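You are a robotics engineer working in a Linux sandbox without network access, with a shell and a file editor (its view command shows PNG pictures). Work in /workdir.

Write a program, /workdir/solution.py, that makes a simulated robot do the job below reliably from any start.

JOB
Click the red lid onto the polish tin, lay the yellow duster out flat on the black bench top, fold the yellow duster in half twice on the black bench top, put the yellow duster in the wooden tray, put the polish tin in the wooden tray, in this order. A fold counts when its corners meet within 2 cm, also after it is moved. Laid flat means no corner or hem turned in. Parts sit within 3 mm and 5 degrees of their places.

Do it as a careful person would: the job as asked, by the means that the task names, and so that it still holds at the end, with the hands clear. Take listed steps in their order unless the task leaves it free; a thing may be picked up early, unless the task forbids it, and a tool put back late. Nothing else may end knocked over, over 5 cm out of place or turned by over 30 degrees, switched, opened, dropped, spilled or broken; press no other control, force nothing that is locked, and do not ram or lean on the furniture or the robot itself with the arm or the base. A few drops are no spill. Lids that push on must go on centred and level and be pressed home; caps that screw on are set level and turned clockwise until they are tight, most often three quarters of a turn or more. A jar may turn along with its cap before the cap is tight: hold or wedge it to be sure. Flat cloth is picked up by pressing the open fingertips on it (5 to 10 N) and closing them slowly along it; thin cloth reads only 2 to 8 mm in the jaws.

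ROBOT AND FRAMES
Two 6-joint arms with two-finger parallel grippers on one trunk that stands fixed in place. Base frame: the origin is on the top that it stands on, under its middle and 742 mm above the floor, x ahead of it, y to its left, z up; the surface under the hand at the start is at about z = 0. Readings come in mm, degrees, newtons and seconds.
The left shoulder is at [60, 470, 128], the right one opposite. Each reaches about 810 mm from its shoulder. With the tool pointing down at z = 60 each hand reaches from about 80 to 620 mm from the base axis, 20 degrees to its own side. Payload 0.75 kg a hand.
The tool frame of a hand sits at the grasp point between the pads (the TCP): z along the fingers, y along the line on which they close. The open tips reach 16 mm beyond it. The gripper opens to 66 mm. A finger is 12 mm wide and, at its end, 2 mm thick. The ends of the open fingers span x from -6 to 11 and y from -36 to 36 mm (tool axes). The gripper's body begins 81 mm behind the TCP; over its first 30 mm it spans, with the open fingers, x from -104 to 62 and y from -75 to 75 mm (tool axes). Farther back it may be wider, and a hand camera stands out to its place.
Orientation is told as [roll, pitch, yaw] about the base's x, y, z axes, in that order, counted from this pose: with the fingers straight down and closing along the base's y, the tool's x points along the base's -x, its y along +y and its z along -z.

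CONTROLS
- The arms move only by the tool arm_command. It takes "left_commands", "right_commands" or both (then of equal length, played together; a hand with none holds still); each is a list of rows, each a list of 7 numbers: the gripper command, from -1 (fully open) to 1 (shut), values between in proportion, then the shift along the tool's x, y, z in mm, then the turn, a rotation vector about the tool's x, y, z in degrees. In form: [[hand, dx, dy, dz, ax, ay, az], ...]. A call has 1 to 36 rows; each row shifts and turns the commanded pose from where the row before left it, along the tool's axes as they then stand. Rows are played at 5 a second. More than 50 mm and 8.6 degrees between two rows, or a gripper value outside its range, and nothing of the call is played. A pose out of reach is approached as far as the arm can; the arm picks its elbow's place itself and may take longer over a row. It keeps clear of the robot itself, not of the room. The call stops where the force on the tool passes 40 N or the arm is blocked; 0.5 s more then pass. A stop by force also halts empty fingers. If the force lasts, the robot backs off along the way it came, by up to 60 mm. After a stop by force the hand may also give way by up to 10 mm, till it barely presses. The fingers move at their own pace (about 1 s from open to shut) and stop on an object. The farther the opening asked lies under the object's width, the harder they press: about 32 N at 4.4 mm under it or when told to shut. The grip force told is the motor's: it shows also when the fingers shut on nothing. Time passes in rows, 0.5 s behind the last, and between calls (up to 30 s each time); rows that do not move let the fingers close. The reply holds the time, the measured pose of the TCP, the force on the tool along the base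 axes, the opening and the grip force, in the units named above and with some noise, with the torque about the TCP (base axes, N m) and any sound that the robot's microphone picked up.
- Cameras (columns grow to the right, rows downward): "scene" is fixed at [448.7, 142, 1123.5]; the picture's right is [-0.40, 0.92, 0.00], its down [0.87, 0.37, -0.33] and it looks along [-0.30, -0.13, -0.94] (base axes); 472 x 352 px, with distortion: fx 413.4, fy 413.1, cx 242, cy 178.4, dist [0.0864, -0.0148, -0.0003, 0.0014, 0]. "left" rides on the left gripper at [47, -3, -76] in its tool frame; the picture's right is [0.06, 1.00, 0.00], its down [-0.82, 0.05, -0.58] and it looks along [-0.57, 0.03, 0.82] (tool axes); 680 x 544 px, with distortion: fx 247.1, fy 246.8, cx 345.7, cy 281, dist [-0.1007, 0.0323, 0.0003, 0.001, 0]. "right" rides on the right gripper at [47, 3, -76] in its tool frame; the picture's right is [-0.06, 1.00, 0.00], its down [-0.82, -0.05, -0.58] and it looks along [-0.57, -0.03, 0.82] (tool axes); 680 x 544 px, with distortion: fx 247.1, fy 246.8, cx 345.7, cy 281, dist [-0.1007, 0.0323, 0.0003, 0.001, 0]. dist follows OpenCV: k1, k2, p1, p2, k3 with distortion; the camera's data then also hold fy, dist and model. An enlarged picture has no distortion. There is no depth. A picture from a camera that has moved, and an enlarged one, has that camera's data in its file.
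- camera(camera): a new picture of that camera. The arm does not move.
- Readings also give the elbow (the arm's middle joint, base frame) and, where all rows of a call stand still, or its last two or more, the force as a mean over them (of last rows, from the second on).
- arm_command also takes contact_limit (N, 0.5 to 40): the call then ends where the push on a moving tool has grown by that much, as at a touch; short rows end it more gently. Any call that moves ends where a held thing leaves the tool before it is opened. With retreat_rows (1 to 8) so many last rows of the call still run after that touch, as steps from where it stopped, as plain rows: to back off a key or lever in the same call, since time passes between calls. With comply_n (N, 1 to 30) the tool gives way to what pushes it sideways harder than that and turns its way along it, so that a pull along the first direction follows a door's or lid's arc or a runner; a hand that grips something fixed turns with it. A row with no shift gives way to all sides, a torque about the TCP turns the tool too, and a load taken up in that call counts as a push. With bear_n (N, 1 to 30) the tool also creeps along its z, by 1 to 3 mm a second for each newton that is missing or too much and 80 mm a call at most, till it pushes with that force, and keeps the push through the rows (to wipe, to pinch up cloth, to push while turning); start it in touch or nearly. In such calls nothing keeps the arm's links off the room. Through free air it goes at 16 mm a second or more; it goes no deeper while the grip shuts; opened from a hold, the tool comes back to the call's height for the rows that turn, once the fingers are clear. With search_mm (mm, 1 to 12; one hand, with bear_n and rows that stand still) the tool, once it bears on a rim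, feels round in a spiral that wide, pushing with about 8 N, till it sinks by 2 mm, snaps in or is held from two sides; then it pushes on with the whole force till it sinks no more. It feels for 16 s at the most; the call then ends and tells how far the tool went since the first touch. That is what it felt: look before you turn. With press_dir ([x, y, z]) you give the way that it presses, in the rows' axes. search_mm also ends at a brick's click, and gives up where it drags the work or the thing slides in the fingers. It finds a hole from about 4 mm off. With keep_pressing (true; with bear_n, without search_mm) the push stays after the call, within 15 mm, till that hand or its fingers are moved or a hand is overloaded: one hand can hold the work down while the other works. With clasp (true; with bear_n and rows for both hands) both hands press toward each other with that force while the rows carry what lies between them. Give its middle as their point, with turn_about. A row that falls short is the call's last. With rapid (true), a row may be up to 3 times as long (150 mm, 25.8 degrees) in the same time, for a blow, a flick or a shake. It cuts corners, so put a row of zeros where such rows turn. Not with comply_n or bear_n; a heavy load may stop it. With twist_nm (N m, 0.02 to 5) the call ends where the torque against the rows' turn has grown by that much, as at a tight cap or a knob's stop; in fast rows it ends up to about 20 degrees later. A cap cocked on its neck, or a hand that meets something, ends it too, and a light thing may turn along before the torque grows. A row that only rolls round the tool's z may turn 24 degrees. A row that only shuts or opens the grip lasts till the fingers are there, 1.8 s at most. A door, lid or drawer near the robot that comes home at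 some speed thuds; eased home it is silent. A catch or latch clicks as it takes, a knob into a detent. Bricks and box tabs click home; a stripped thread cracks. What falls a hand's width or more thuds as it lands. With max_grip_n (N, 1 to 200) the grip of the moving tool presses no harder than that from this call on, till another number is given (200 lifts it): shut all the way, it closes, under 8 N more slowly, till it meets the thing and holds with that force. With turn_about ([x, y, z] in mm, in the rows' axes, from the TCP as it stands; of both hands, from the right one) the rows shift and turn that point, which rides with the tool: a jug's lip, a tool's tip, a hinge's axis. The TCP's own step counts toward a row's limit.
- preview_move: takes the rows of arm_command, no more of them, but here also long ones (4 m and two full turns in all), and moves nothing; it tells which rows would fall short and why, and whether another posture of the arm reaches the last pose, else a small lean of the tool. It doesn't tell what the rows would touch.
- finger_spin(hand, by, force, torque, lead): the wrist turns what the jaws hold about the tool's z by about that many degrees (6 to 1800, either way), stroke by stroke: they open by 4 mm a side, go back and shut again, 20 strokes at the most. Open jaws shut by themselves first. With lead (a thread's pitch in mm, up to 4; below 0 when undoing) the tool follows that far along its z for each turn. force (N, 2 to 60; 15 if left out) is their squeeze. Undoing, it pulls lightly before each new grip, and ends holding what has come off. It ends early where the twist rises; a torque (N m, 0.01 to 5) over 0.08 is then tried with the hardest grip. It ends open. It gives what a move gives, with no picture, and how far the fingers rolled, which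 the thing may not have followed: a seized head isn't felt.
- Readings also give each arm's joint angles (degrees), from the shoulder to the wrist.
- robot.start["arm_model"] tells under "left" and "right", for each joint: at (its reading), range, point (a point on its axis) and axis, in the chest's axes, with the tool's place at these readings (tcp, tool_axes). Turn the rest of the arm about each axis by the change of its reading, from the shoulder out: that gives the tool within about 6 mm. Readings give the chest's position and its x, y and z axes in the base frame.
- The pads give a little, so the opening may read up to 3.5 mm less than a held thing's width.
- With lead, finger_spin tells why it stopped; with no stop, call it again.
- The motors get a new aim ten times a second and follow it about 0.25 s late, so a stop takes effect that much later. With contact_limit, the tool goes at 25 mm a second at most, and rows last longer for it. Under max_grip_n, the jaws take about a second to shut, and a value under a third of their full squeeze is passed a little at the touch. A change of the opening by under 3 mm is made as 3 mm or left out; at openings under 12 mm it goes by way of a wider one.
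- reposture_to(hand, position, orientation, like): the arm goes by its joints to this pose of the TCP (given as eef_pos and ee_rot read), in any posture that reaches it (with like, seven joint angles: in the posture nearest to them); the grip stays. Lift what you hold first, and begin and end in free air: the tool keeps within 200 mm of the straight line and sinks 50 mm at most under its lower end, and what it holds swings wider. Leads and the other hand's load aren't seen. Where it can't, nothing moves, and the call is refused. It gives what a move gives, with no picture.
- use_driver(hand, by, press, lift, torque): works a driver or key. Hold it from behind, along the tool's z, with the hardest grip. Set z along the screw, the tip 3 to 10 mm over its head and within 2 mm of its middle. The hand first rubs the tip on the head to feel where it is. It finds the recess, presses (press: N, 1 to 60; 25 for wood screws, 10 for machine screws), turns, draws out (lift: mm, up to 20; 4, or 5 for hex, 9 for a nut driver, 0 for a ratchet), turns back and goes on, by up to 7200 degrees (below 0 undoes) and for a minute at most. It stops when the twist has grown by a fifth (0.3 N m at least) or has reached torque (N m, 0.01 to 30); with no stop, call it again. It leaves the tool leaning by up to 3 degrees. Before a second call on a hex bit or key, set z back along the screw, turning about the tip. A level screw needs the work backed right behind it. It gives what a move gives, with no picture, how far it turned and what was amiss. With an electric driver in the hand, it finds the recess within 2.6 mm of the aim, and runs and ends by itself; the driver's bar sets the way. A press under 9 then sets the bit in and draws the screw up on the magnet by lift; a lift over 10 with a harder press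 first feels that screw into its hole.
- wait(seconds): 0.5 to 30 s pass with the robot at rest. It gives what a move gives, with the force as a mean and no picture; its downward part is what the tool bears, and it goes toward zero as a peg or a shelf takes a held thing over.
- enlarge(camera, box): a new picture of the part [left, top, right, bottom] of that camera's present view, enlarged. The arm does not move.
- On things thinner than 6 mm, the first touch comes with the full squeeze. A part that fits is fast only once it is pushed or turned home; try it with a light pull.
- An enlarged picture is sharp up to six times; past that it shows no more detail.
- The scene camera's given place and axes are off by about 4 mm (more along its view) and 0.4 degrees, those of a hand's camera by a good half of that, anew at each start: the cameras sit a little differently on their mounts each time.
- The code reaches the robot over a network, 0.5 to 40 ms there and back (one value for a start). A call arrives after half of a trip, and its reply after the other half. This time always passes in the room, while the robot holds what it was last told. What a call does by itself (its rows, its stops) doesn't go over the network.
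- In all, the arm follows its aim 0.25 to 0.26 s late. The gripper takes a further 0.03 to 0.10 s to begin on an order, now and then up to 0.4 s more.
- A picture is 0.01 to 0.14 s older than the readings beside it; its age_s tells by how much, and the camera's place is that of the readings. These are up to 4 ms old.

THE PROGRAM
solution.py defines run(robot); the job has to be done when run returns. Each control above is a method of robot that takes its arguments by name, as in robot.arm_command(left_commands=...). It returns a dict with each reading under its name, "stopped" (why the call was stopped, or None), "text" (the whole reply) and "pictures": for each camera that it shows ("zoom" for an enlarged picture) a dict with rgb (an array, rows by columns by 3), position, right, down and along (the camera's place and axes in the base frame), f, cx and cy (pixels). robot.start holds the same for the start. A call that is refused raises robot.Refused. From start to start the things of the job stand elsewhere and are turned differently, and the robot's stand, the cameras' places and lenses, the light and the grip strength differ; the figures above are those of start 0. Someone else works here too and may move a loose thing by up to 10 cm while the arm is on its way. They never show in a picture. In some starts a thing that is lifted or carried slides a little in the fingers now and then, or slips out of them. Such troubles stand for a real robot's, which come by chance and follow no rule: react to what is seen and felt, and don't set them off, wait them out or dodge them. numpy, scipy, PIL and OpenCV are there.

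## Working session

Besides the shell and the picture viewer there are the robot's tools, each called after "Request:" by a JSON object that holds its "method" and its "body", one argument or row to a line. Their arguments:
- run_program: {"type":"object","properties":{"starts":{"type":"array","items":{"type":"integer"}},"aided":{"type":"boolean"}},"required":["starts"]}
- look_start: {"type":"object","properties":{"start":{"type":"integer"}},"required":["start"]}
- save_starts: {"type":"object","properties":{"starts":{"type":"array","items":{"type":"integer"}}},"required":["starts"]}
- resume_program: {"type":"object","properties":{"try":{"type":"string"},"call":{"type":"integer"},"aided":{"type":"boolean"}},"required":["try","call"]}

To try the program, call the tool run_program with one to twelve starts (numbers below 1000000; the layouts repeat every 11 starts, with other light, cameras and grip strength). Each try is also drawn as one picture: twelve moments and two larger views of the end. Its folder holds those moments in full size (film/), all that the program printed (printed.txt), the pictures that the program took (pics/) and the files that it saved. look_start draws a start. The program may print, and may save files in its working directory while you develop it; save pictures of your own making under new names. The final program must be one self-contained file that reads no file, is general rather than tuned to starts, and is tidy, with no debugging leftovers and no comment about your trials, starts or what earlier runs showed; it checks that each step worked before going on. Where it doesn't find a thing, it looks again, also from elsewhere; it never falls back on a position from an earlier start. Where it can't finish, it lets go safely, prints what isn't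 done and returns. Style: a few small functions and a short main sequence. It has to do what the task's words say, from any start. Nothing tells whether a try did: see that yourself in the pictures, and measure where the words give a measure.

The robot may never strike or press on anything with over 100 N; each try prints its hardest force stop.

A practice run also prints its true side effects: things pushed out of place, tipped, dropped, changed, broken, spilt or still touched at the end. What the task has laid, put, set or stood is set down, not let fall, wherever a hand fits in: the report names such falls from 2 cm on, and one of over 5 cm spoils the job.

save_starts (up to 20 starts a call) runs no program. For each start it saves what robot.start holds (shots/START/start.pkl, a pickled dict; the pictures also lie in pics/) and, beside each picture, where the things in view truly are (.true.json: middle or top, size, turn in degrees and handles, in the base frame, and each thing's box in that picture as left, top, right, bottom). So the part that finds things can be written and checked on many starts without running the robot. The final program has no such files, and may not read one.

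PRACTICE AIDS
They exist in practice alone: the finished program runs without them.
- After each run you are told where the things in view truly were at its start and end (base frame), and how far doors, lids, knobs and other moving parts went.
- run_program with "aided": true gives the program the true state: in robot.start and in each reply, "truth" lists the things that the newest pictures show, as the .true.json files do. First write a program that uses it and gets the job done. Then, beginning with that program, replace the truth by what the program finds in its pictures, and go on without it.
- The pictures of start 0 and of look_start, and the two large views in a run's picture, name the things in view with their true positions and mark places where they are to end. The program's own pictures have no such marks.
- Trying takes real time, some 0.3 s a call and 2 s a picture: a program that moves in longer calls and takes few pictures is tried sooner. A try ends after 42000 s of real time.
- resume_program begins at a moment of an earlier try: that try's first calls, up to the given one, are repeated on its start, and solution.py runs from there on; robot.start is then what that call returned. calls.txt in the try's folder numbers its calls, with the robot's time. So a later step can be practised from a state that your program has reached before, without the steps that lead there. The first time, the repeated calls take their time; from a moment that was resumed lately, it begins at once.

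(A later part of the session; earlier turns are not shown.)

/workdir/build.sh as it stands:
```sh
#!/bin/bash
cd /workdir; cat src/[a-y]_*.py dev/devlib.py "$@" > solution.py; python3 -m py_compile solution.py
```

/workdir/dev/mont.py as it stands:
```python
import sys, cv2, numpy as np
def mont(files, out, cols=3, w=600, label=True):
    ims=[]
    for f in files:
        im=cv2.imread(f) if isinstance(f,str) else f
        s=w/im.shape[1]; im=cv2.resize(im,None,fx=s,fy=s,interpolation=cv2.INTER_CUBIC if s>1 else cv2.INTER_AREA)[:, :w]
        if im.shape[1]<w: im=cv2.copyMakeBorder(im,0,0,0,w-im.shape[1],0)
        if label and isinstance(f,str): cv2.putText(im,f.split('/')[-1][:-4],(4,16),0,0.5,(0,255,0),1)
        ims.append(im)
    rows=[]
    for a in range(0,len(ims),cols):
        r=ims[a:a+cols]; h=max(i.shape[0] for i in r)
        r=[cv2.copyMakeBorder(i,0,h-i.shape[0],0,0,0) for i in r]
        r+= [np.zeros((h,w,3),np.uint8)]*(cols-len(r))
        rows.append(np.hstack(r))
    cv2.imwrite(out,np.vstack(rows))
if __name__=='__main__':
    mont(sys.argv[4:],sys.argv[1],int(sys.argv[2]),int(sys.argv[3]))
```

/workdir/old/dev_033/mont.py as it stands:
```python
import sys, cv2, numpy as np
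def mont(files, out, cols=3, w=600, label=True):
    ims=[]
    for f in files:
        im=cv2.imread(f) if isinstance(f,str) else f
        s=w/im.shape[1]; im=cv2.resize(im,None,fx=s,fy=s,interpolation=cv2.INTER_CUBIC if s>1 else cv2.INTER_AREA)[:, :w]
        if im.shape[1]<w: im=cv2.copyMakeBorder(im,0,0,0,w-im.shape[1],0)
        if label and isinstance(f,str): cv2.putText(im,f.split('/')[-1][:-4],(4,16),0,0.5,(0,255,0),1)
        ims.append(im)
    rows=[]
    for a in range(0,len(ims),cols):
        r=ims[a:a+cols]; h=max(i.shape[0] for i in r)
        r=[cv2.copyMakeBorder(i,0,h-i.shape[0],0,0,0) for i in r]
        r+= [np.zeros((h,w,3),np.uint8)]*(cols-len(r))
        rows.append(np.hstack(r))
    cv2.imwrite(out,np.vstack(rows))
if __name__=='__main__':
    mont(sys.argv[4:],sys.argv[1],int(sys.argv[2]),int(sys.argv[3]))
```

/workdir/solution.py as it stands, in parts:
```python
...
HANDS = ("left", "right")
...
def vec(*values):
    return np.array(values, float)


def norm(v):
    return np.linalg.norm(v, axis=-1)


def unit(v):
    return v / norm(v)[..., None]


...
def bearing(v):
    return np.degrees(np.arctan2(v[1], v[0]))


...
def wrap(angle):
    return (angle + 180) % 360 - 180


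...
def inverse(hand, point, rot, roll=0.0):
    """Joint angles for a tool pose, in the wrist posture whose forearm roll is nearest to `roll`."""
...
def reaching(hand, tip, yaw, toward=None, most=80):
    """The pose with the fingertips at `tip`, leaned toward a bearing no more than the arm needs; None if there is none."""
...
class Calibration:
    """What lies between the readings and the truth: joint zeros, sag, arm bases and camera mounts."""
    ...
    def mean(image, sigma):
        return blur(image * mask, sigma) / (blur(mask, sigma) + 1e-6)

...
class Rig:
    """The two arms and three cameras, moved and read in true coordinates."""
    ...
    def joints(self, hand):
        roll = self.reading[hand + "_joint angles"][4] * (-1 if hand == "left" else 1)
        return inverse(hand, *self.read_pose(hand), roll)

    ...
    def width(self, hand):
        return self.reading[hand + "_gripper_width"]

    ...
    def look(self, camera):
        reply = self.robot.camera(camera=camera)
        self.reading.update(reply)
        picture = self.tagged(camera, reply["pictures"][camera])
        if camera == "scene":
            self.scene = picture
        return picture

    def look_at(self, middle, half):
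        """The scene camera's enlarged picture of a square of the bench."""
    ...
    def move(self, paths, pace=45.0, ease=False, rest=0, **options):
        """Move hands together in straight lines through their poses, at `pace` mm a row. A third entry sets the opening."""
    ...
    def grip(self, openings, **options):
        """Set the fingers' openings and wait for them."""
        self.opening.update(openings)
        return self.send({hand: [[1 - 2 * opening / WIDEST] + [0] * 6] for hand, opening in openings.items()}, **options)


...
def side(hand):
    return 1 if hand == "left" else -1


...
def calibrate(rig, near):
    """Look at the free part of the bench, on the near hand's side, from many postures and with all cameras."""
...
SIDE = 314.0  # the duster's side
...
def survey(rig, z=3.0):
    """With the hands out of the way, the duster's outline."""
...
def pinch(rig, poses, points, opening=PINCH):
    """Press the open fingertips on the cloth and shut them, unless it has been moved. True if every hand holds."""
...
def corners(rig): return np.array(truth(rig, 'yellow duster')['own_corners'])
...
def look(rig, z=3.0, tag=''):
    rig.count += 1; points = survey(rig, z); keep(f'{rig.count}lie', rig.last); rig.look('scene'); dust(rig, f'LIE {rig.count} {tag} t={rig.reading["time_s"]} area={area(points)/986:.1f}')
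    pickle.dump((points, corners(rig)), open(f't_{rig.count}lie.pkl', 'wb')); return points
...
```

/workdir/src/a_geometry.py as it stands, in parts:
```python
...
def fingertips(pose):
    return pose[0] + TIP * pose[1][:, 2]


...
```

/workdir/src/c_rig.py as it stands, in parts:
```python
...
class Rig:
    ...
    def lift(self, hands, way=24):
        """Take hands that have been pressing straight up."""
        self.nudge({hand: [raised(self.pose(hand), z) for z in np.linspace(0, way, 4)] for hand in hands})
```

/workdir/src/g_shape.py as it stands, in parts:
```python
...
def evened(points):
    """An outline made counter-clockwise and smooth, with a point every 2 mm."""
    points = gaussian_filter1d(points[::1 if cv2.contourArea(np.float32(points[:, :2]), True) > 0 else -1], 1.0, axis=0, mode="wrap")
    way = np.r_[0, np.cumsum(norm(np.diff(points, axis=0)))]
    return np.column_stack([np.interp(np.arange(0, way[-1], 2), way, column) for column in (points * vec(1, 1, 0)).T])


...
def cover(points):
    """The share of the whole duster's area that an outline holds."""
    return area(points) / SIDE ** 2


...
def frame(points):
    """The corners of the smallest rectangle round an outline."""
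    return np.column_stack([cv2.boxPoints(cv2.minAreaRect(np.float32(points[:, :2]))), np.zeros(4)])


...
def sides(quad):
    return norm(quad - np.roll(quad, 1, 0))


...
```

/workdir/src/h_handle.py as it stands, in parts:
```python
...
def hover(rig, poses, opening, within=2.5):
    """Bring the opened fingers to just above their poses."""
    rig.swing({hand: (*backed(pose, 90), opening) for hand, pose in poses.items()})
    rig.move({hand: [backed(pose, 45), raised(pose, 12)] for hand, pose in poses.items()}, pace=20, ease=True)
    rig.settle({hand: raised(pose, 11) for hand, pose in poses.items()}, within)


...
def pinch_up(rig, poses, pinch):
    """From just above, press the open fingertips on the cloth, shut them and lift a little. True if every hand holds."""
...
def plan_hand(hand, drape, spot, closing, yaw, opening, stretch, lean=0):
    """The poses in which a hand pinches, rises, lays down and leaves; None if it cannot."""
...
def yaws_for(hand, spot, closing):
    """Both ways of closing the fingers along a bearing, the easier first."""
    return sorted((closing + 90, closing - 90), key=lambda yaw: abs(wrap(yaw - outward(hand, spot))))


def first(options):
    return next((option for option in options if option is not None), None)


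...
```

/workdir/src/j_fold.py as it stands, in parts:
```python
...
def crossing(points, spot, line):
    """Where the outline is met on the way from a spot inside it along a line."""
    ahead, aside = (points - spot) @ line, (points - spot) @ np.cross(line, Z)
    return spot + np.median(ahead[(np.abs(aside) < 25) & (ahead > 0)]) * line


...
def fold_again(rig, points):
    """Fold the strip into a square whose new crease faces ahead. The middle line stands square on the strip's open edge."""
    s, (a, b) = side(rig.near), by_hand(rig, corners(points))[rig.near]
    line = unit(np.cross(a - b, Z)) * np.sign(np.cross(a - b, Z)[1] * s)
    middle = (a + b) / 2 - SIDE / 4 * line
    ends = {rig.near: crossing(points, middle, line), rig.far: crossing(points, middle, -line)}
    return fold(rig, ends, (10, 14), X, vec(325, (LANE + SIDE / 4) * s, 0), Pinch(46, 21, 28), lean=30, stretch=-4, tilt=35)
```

```bash
cd /workdir; cat old/dev_033/e17.py | head -40; grep -n "def begin" -A12 old/dev_033/lab.py; grep -n "def look" -A14 old/dev_033/lab.py; cat runs/033_start6/log.txt | cut -c1-200; tail -3 runs/016_start6/calls.txt | cut -c1-200; sed -n 260,270p runs/016_start6/calls.txt | cut -c1-160
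```

```text
def lower_tip(spot, inward, yaw, lean, opening):
    """pose whose outer fingertip is at the spot"""
    rot = aim(yaw, lean, bearing(inward)); up = np.cos(np.radians(lean)) * inward + np.sin(np.radians(lean)) * Z
    return spot + (opening / 2 + 2) * up - TIP * rot[:, 2], rot
def scoop(rig, hand, edge, inward, yaw, lean, opening, force, way):
    pose = lower_tip(edge - 14 * inward, inward, yaw, lean, opening)
    rig.swing({hand: (pose[0] + 50 * Z, pose[1], opening)}); rig.move({hand: [(pose[0] + 8 * Z, pose[1])]}, pace=20, ease=True); rig.move({hand: [(pose[0] + 1 * Z, pose[1])]}, pace=6)
    path = [(pose[0] + d * inward, pose[1]) for d in [0] * 4 + list(np.arange(0, way + 15, 6.0))]
    rig.send({hand: rows_for(path, [opening] * len(path))}, bear_n=force, press_dir=[float(v) for v in -pose[1][2]]); rig.command[hand] = rig.joints(hand)
    log('scoop', lean, force, 'moved', rig.pose(hand)[0] - pose[0], rig.reading[hand + '_ft_force'], rig.reading['stopped'], rig.reading['time_s']); rig.count += 1
    keep(f'{rig.count}in', rig.look(hand)); dust(rig, 'in')
    p, R = rig.pose(hand); up = np.cos(np.radians(lean)) * inward + np.sin(np.radians(lean)) * Z
    rig.move({hand: [(p - k * opening / 2 * up + 4 * Z, R, opening * (1 - k)) for k in (0.3, 0.6, 0.9, 1)]}, rest=1); low = p - opening / 2 * up
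    rig.move({hand: [(low + 50 * Z + 10 * inward, R)]}, pace=15); keep(f'{rig.count}up', rig.look(hand)); dust(rig, f'up w={rig.width(hand)}')
    rig.move({hand: [(low + 6 * Z, R), (low + 10 * Z - 4 * inward, R, 16), (low + 10 * Z - 45 * inward, R)]}, pace=15)
def run(robot):
    rig, near = begin(robot); far, s = other(near), side(near)
    for x, lean, pin in ((230, 45, 0), (290, 45, 1), (170, 30, 1), (230, 52, 1)):
        rig.look('scene'); C = corners(rig); y = np.interp(x, [C[1][0], C[2][0]], [C[1][1], C[2][1]])
        if pin == 1 and not getattr(rig, 'pinned', 0):
            pose = tipped(vec(230, y + 105, 3), aim(-90)); rig.swing({far: (*backed(pose, 50), 50)}); rig.move({far: [backed(pose, 2)]}, pace=15, ease=True); rig.pinned = 1
            rig.send({far: [[1 - 100 / 66] + [0] * 6] * 4}, bear_n=6, keep_pressing=True)
        scoop(rig, near, vec(x, y, 0), Y, 0, lean, 36, 4, 30)
    rig.command[far] = rig.joints(far); rig.move({far: [backed(rig.pose(far), 60)]}); look(rig)
119:def begin(robot):
120-    rig = Rig(robot); rig.count = 0; rig.near = near = 'left' if start_no() % 11 == 7 else 'right'
121-    cal_or_load(rig, near); return rig, near
122-def rows_for(poses, openings):
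123-    return [[float(v) for v in (1 - 2 * o / WIDEST, *a[1].T @ (b[0] - a[0]), *turn_between(a[1], b[1]))] for a, b, o in zip(poses, poses[1:], openings)]
124-def sweep_pinch(rig, hand, edge, inward, yaw, reach, thick, force=8, gap=8, most=16):
125-    pin = at(edge + reach * inward, thick); poses = []; os_ = [*np.arange(reach + gap, 6, -4), 0]
126-    for o in os_:
127-        tilt = min(np.degrees(np.arctan2(thick + 0.5, o)), most); rot = aim(yaw, tilt, bearing(inward))
128-        u = np.cos(np.radians(tilt)) * inward + np.sin(np.radians(tilt)) * Z
129-        poses.append(braced(hand, (pin - o / 2 * u - TIP * rot[:, 2], rot), force))
130-    rig.swing({hand: (*backed(poses[0], 60), os_[0])})
131-    rig.move({hand: [backed(poses[0], 10)]}, pace=20, ease=True); rig.settle({hand: backed(poses[0], 9)}, 1.5)
1:def look(rig, z=3.0, tag=''):
2-    rig.count += 1; points = survey(rig, z); keep(f'{rig.count}lie', rig.last); rig.look('scene'); dust(rig, f'LIE {rig.count} {tag} t={rig.reading["time_s"]} area={area(points)/986:.1f}')
3-    pickle.dump((points, corners(rig)), open(f't_{rig.count}lie.pkl', 'wb')); return points
4-def quad(points):
5-    box = cv2.boxPoints(cv2.minAreaRect(np.float32(points[:, :2]))); box = np.c_[box, np.zeros(4)]
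6-    out = []
7-    for k in range(4):
8-        d = unit(unit(box[k] - box[k - 1]) + unit(box[k] - box[(k + 1) % 4])); out.append(at(points[(points @ d).argmax()], 0))
9-    return np.array(out)
10-def braced(hand, pose, force):
11-    tip = pose[0] + TIP * pose[1][:, 2]
12-    rot = turn(force / 8 * (norm((pose[0] - 184 * pose[1][:, 2] - SHOULDER[hand])[:2]) / 470) ** 2 * heading(outward(hand, tip) + 90)) @ pose[1]
13-    return tip - TIP * rot[:, 2], rot
14-def nip(rig, poses, inward, opening, force=8, step=0):
15-    wanted, poses = poses, {hand: braced(hand, pose, force) for hand, pose in poses.items()}
variant 0
fold2 [220.9 -92.    0. ] 113.57336165821414 -86.98619420505153
   pressed right [0.6 2.2 6.7] -> [2.4 4.5 6.3] roll -0.62 T 0.68 [-1.0, -2.8, 26.5]
   pressed left [ 0.2 -0.4  9.1] -> [ 0.8 -1.   7. ] roll 0.45 T -0.68 [-0.1, -0.6, 20.5]
   pressed right [0.6 2.2 6.7] -> [2.4 4.4 6.3] roll -0.46 T 0.23 [-4.5, -1.6, 24.1]
   pressed left [ 0.2 -0.4  9.1] -> [ 0.9 -0.9  6.9] roll 0.11 T -0.28 [0.6, -1.8, 21.6]
   widths [(6.3, 9.2, 28.3, np.float64(6.5)), (10.9, 18.7, 25.8, np.float64(7.7))]
   widths [(4.3, 20.0, 13.9, np.float64(6.8)), (10.7, 17.4, 16.6, np.float64(7.7))]
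   pinched right [5.  2.9 6.6] turn [ 0.5 -1.   0.8] w 4.3 20.1 [0.1, 1.6, 7.5] None 345.8
   pinched left [ 0.6 -1.2  7.2] turn [-0.3 -3.5 -0.1] w 10.7 17.9 [-0.5, 0.4, 11.2] None 345.8
   duster shut [[110, -185, 4], [115, -190, 5], [358, -160, 17], [352, -162, 10]] open 0.41 top 28.0
   lifted [4.3, 10.0] [array([-6.8, -1.6, 10.3]), array([-2.6,  6.5,  0.1])]
span 105.70158921215975
hang t=350.9 real=211 left p=[111.6  -3.2 180.6] z=[0.0, -0.48, -0.88] F=[2.8, -7.7, 0.9] w=10.0 q=[-81.8   5.1  97.7  -6.1  48.6  10.2] 
hang t=350.9 real=211 right p=[ 112.1 -130.6  182.2] z=[0.01, 0.5, -0.87] F=[2.2, 4.0, -0.6] w=4.2 q=[ 76.6 -20.2 124.3  10.8  47.2 -14.4] 
   duster hang [[91, -149, 40], [91, -151, 46], [135, -166, 47], [123, -158, 42]] open 0.08 top 190.0
laid t=354.3 real=254 left p=[307.7  -3.6  30.8] z=[-0.5, -0.51, -0.7] F=[-7.4, 6.2, 0.7] w=9.6 q=[-46.4  41.8  76.4 -51.   69.2  55.2] 
laid t=354.3 real=254 right p=[ 306.7 -130.    27.7] z=[-0.5, 0.5, -0.71] F=[-6.6, -3.0, 0.9] w=4.2 q=[ 33.2  28.  102.5  51.5  69.4 -69.9] 
   duster laid [[171, -150, 8], [175, -149, 10], [184, -171, 1], [177, -162, 2]] open 0.25 top 33.0
   duster LIE 1  t=361.1 area=25.9 [[169, -146, 9], [173, -145, 10], [182, -168, 1], [174, -159, 2]] open 0.28 top 17.0
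298 366.0 s arm_command
299 366.0 s camera
300 367.3 s arm_command
260 319.0 s camera
261 321.2 s arm_command
262 322.1 s arm_command
263 325.4 s arm_command
264 325.4 s camera
265 325.4 s enlarge
266 325.4 s camera
267 328.1 s arm_command
268 329.9 s arm_command
269 330.6 s arm_command
270 331.5 s arm_command
```

```bash
cd /workdir; python3 dev/mont.py v/a.png 3 620 runs/033_start6/k_1lie.png runs/033_start6/k_0laidleft.png runs/033_start6/k_0laidright.png runs/033_start6/k_0hangleft.png runs/033_start6/k_0hangright.png runs/033_start6/film/08_361s.png
```

```text
(no output)
```

View /workdir/v/a.png

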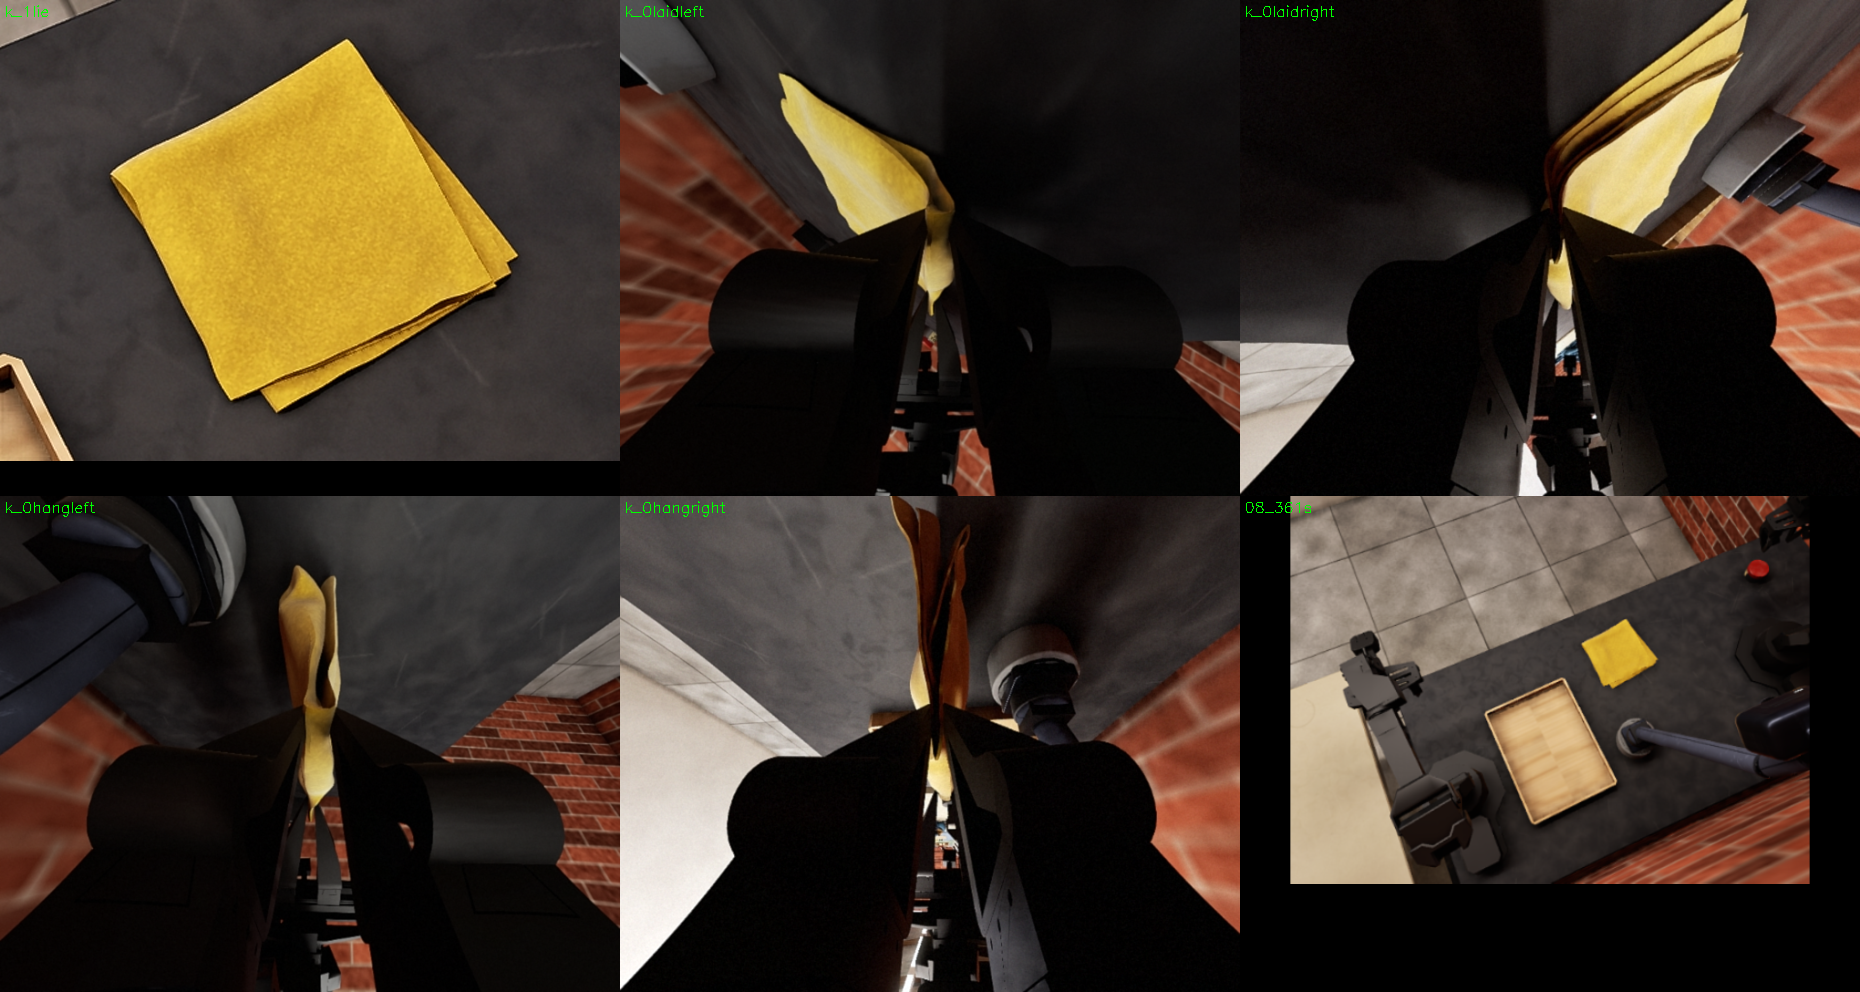

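```bash
cd /workdir; mkdir -p old/dev_e; mv dev/e*.py dev/lab*.py old/dev_e/ 2>/dev/null
cat > dev/devlib.py <<'E'


import pickle, time, os, json, glob
np.set_printoptions(precision=1, suppress=True, linewidth=200)
T0 = time.time(); N = [0]
def log(*a):
    with open('log.txt', 'a') as f: print(*a, file=f)
def start_no(): return int(os.getcwd().split('start')[-1].split('_')[0])
def run_no(): return int(os.getcwd().split('/')[-1][:3]) if 'runs' in os.getcwd() else 0
def now(rig): return f"t={rig.reading['time_s']:.0f}"
def truth(rig, name):
    return ([x for x in rig.reading.get('truth', []) if x['name'] == name and ('centre' in x or 'bench' in name)] + [None])[0]
def true_corners(rig):
    d = truth(rig, 'yellow duster'); return None if d is None else np.array(d['own_corners'])
def dust(rig, tag=''):
    d = truth(rig, 'yellow duster')
    if d is None: return log('   duster', tag)
    C = np.array(d['own_corners']); D = norm(C[:, None] - C); pairs = min(max(D[0, 1], D[2, 3]), max(D[0, 3], D[1, 2]))
    log('   duster', tag, np.int32(C).tolist(), 'open', d['lies_open'], 'top', d['top_z'], f'pairs {pairs:.0f} all {D.max():.0f}')
def show(rig, tag, hands=HANDS):
    for h in hands:
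        p, R = rig.pose(h)
        log(f"   {tag} {now(rig)} {h} tip={fingertips((p, R))} z={np.round(R[:,2],2).tolist()} F={rig.reading[h+'_ft_force']} w={rig.width(h)} q={rig.joints(h)} {rig.reading['stopped'] or ''}")
def keep(name, pic):
    pickle.dump(pic, open(f'k_{name}.pkl', 'wb')); cv2.imwrite(f'k_{name}.png', pic['rgb'][..., ::-1]); return pic
def hooked(name, owner=None):
    def wrapper(f):
        if owner: old = getattr(owner, name); setattr(owner, name, lambda *a, **k: f(old, *a, **k))
        else: old = globals()[name]; globals()[name] = lambda *a, **k: f(old, *a, **k)
    return wrapper
def told(name):
    @hooked(name)
    def _(old, rig, *a, **k):
        log(f'> {name} {now(rig)}', *[x if not isinstance(x, np.ndarray) or x.size < 4 else '.' for x in a if not isinstance(x, dict)]); out = old(rig, *a, **k)
        if isinstance(out, (bool, np.bool_)): log(f'< {name} {out}')
        return out
@hooked('look_at', Rig)
def _(old, rig, *a): rig.last = old(rig, *a); return rig.last
@hooked('send', Rig)
def _(old, rig, rows, **k):
    ok = old(rig, rows, **k)
    if not ok: log('   STOP', now(rig), rig.reading['stopped'], {h: (fingertips(rig.pose(h)), rig.reading[h + '_ft_force']) for h in rows})
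    return ok
@hooked('survey')
def _(old, rig, *a):
    points = old(rig, *a); N[0] += 1; keep(f'{N[0]:02d}lie', rig.last); q = corners(points)
    if 'truth' in rig.reading: rig.look('scene')
    dust(rig, f"LIE {N[0]} {now(rig)} cover={cover(points):.3f} sides={sides(q)} frame={sides(frame(points))[:2]}")
    pickle.dump((points, truth(rig, 'yellow duster'), rig.calibration.values), open(f't_{N[0]:02d}lie.pkl', 'wb')); return points
@hooked('pinch_up')
def _(old, rig, poses, pinch):
    out = old(rig, poses, pinch)
    log(f'   pinch {now(rig)} {tuple(pinch)} {out}', *[f"{h} at {fingertips(p)[:2]} closing {bearing(p[1][:, 1]):.0f} lean {np.degrees(np.arccos(-p[1][2, 2])):.0f} w={rig.width(h)}" for h, p in poses.items()]); return out
@hooked('calibrate')
def _(old, rig):
    f = [x for x in sorted(glob.glob(f'/workdir/runs/*_start{start_no()}/cal.pkl')) if int(x.split('/')[3][:3]) >= 7]
    if f: rig.calibration = Calibration(pickle.load(open(f[-1], 'rb'))[1])
    else: old(rig); pickle.dump((None, rig.calibration.values), open('cal.pkl', 'wb'))
def begin(robot):
    rig = Rig(robot); rig.near, rig.far = HANDS if start_no() % 11 == 7 else HANDS[::-1]; calibrate(rig); return rig
E
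cat > dev/e18.py <<'E'
def tow(rig, hand, spot, closing, pinch, shift, height):
    pose = first(reaching(hand, spot, yaw, (yaw, yaw + 180), range(0, 48, 2)) for yaw in yaws_for(hand, spot, closing))
    hover(rig, {hand: pose}, pinch.opening, 1.5); pinch_up(rig, {hand: pose}, pinch); keep(f'{N[0]}up', rig.look(hand)); dust(rig, 'up')
    rig.move({hand: [(pose[0] + k * shift + z * Z, pose[1]) for k, z in ((0.1, height * 0.7), (0.3, height), (0.6, height))]}, pace=16); keep(f'{N[0]}high', rig.look(hand)); keep(f'{N[0]}scene', rig.look_at(spot, 170)); dust(rig, 'high')
    rig.move({hand: [(pose[0] + k * shift + z * Z, pose[1]) for k, z in ((0.9, 20), (1, 8))]}, pace=16)
    rig.grip([hand], 0, 4, bear_n=4, keep_pressing=True); rig.grip([hand], pinch.opening, 3, bear_n=4); rig.lift([hand], 60)
    return survey(rig, 8)
def run(robot):
    rig = begin(robot); s = side(rig.near)
    points = survey(rig); log(fold_again(rig, points)); points = survey(rig, 8)
    quad = corners(points); a, b = sorted(quad, key=lambda c: -c[0])[:2]; out = unit((a + b) / 2 - quad.mean(0))
    edge = crossing(points, quad.mean(0), out)
    points = tow(rig, rig.far, edge - 8 * out, bearing(out) + 90, Pinch(46, 16), 60 * out, 55)
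    quad = corners(points); tip = max(quad, key=lambda c: c[0] - s * c[1]); out = unit(tip - quad.mean(0))
    points = tow(rig, rig.far, tip - 22 * out, bearing(out) + 90, Pinch(64, 6), vec(0, -70 * s, 0), 55)
E
./build.sh dev/e18.py && python3 - <<'E'
import runpy,pickle,numpy as np,os
os.chdir('/tmp')
G=runpy.run_path('/workdir/solution.py')['run'].__globals__
globals().update(G)
points,C=pickle.load(open('/workdir/runs/024_start6/t_1lie.pkl','rb')); points=evened(points)
class R: near='right'; far='left'
def fold(rig,ends,insets,way,crease,pinch,lean=0,stretch=0,tilt=0):
    line = unit(ends[rig.near] - ends[rig.far])
    ahead = np.cross(line, Z) * np.sign(np.cross(line, Z)[0])
    drape = Drape(sum(ends.values()) / 2, ahead, wrap(bearing(way) - bearing(ahead)), crease - (SIDE / 2 + 25) * way, SIDE / 2, 25, tilt)
    spots = {rig.far: ends[rig.far] + insets[0] * line, rig.near: ends[rig.near] - insets[1] * line}
    print(ends,spots,C)
    for hand,spot in spots.items():
        p=first(plan_hand(hand, drape, spot, bearing(ahead), yaw, pinch.opening, stretch, lean) for yaw in yaws_for(hand, spot, bearing(ahead)))
        for q in [p[0]]+p[1]+p[2]+p[3]: print(hand,fingertips(q),np.round(q[1][:,2],2).tolist(),inverse(hand,*q[:2]))
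G['fold']=fold
G['fold_again'](R,points)
E
```

```text
{'right': array([ 230.5, -171.4,    0. ]), 'left': array([222.6, -15.9,   0. ])} {'left': array([223.1, -25.9,   0. ]), 'right': array([ 229.8, -157.5,    0. ])} [[  66. -170.    4.]
 [  71. -176.    4.]
 [ 385. -154.   18.]
 [ 381. -157.    9.]]
left [223.6 -34.9   6. ] [0.03, -0.5, -0.87] [-68.3  26.1 100.3 -21.2  26.5  35.6]
left [206.5 -39.7  51.2] [0.03, -0.5, -0.87] [-70.7  21.3  98.2 -15.3  32.5  27.3]
left [204.1 -39.   99.7] [0.02, -0.5, -0.87] [-70.9  17.1  94.5 -12.7  40.2  24.2]
left [190.5 -38.2 151.7] [0.02, -0.5, -0.87] [-72.4  13.3  89.7 -10.3  48.4  20.4]
left [162.8 -37.6 169.8] [0.01, -0.5, -0.87] [-75.9  11.2  89.2  -8.2  50.6  16.4]
left [135.2 -37.1 169.8] [0.01, -0.5, -0.87] [-79.5  10.   90.8  -6.5  49.8  12.8]
left [113.  -36.6 169.8] [0.0, -0.5, -0.87] [-82.4   9.3  91.8  -5.   49.3   9.8]
left [163.1 -36.6 137.9] [-0.11, -0.5, -0.86] [-72.5  13.7  92.1 -19.6  48.5  25.4]
left [228.7 -36.6  86.3] [-0.31, -0.5, -0.81] [-59.4  25.8  86.  -38.7  56.5  43.5]
left [277.8 -36.6  32.6] [-0.5, -0.5, -0.71] [-50.8  41.3  74.  -49.   68.3  50.1]
left [298.8 -36.6  21.5] [-0.5, -0.5, -0.71] [-49.   44.9  69.3 -48.3  70.2  50.4]
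left [313.2 -36.6  20.1] [-0.31, -0.5, -0.81] [-51.2  39.9  74.7 -40.3  59.1  52.5]
left [328.9 -36.6  19.1] [-0.11, -0.5, -0.86] [-53.8  35.8  80.2 -31.4  46.9  52.6]
left [337.8 -36.6  37. ] [0.0, -0.5, -0.87] [-55.1  32.7  81.7 -24.8  43.   49.8]
left [337.8 -36.6  94. ] [0.0, -0.5, -0.87] [-55.1  28.8  76.9 -21.6  51.   45.1]
right [ 229.3 -148.5    6. ] [-0.03, 0.5, -0.87] [ 50.7   4.4 135.5  50.7  25.7 -85.9]
right [ 211.9 -145.3   51.2] [-0.03, 0.5, -0.87] [ 54.   -4.1 134.2  37.3  31.2 -68. ]
right [ 208.9 -144.7   99.7] [-0.02, 0.5, -0.87] [ 54.7 -10.4 129.8  28.7  39.8 -56.8]
right [ 194.3 -143.9  151.7] [-0.02, 0.5, -0.87] [ 57.7 -16.3 124.6  22.2  48.4 -45.7]
right [ 165.2 -143.3  169.8] [-0.01, 0.5, -0.87] [ 63.8 -20.2 124.3  17.5  50.1 -35.8]
right [ 136.2 -142.8  169.8] [-0.01, 0.5, -0.87] [ 70.6 -22.4 126.2  13.2  48.5 -26.3]
right [ 113.  -142.4  169.8] [0.0, 0.5, -0.87] [ 76.4 -23.7 127.2   9.1  47.6 -18. ]
right [ 163.1 -142.4  137.9] [-0.11, 0.5, -0.86] [ 60.2 -16.2 127.6  27.2  48.1 -42.7]
right [ 228.7 -142.4   86.3] [-0.31, 0.5, -0.81] [ 43.    2.2 121.1  43.3  57.4 -65.7]
right [ 277.8 -142.4   32.6] [-0.5, 0.5, -0.71] [ 34.   21.8 109.5  48.2  68.3 -73. ]
right [ 298.8 -142.4   21.5] [-0.5, 0.5, -0.71] [ 32.4  25.7 105.5  47.4  69.3 -73.8]
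right [ 313.2 -142.4   20.1] [-0.31, 0.5, -0.81] [ 34.4  20.2 110.2  44.5  57.  -77.4]
right [ 328.9 -142.4   19.1] [-0.11, 0.5, -0.86] [ 37.   15.5 115.3  42.3  43.5 -81.1]
right [ 337.8 -142.4   37. ] [0.0, 0.5, -0.87] [ 38.3  11.5 116.8  38.8  38.7 -79.7]
right [ 337.8 -142.4   94. ] [0.0, 0.5, -0.87] [ 38.3   5.5 112.2  32.2  47.3 -70.8]
```

Request:
{"method": "resume_program", "body": {
  "try": "016_start6",
  "call": 266,
  "aided": true
}}

```text
start 6: the program ran to its end; ended at 412 s after 69 calls; force stops 0; side effects: none; picture: runs/034_start6/film.png
truly, at the start (base frame, mm): polish tin middle [251.0, -212.0, 18.0], turned 168.0 degrees; polish tin lid middle [300.0, -333.0, 7.0], turned -88.0 degrees; yellow duster middle [-196.0, -110.0, 25.0], its own corners [[-164.0, -148.0, 1.0], [-145.0, -19.0, 2.0], [-147.0, -116.0, 59.0], [-212.0, -218.0, 7.0]], 18% lying open; black bench top top [90.0, -100.0, 0.0], turned 90.0 degrees; wooden tray top [73.0, 220.0, 6.0], turned 91.0 degrees
truly, at the end (base frame, mm): polish tin middle [303.0, -550.0, 18.0], turned 94.0 degrees; polish tin lid middle [303.0, -550.0, 33.0], turned -140.0 degrees; yellow duster middle [310.0, -18.0, 6.0], its own corners [[248.0, -104.0, 14.0], [263.0, -102.0, 11.0], [257.0, -108.0, 1.0], [249.0, -104.0, 1.0]], 25% lying open; black bench top top [90.0, -100.0, 0.0], turned 90.0 degrees; wooden tray top [73.0, 220.0, 6.0], turned 91.0 degrees; wooden tray middle [73.0, 220.0, 14.0], turned 91.0 degrees
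```

```bash
cd /workdir; d=$(ls -d runs/*| tail -1); echo $d; cut -c1-250 $d/log.txt; python3 dev/mont.py v/a.png 4 470 $d/k_02lie.png $d/k_2up.png $d/k_2scene.png $d/k_03lie.png $d/k_3up.png $d/k_3high.png $d/k_3scene.png $d/k_04lie.png
```

```text
runs/034_start6
   duster LIE 1 t=325 cover=0.485 sides=[302.7 146.8 315.7 150.5] frame=[322.2 157.3] [[66, -170, 4], [71, -176, 4], [385, -154, 18], [381, -157, 9]] open 0.49 top 24.0 pairs 10 all 320
   pinch t=344 (46, 21, 28) True left at [223.6 -34.8] closing 3 lean 30 w=3.8 right at [ 229.8 -148.4] closing -177 lean 30 w=3.6
True
   duster LIE 2 t=356 cover=0.256 sides=[156.1 151.2 155.  158. ] frame=[162.4 162.6] [[154, -167, 14], [156, -168, 15], [171, -169, 1], [168, -156, 1]] open 0.26 top 23.0 pairs 13 all 22
   pinch t=375 (46, 16, 0) True left at [311.4 -93. ] closing 90 lean 24 w=3.3
   duster up [[159, -169, 10], [172, -174, 9], [171, -173, 1], [161, -169, 1]] open 0.24 top 32.0 pairs 9 all 16
   duster high [[195, -161, 5], [208, -164, 5], [207, -164, 1], [197, -160, 1]] open 0.22 top 67.0 pairs 5 all 13
   duster LIE 3 t=387 cover=0.252 sides=[154.3 153.3 151.9 150.9] frame=[160.1 161.6] [[210, -155, 12], [223, -159, 10], [219, -160, 1], [211, -155, 1]] open 0.26 top 23.0 pairs 11 all 16
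   pinch t=401 (64, 6, 0) True left at [347.7 -18.8] closing -45 lean 0 w=4.2
   duster up [[216, -146, 10], [232, -147, 9], [225, -150, 1], [217, -145, 1]] open 0.22 top 39.0 pairs 11 all 17
   duster high [[242, -109, 8], [257, -109, 8], [251, -113, 1], [243, -109, 1]] open 0.2 top 76.0 pairs 10 all 16
   duster LIE 4 t=412 cover=0.235 sides=[145.9 153.9 152.3 148.4] frame=[160.1 159.5] [[248, -104, 14], [263, -102, 11], [257, -108, 1], [249, -104, 1]] open 0.25 top 30.0 pairs 13 all 17
```

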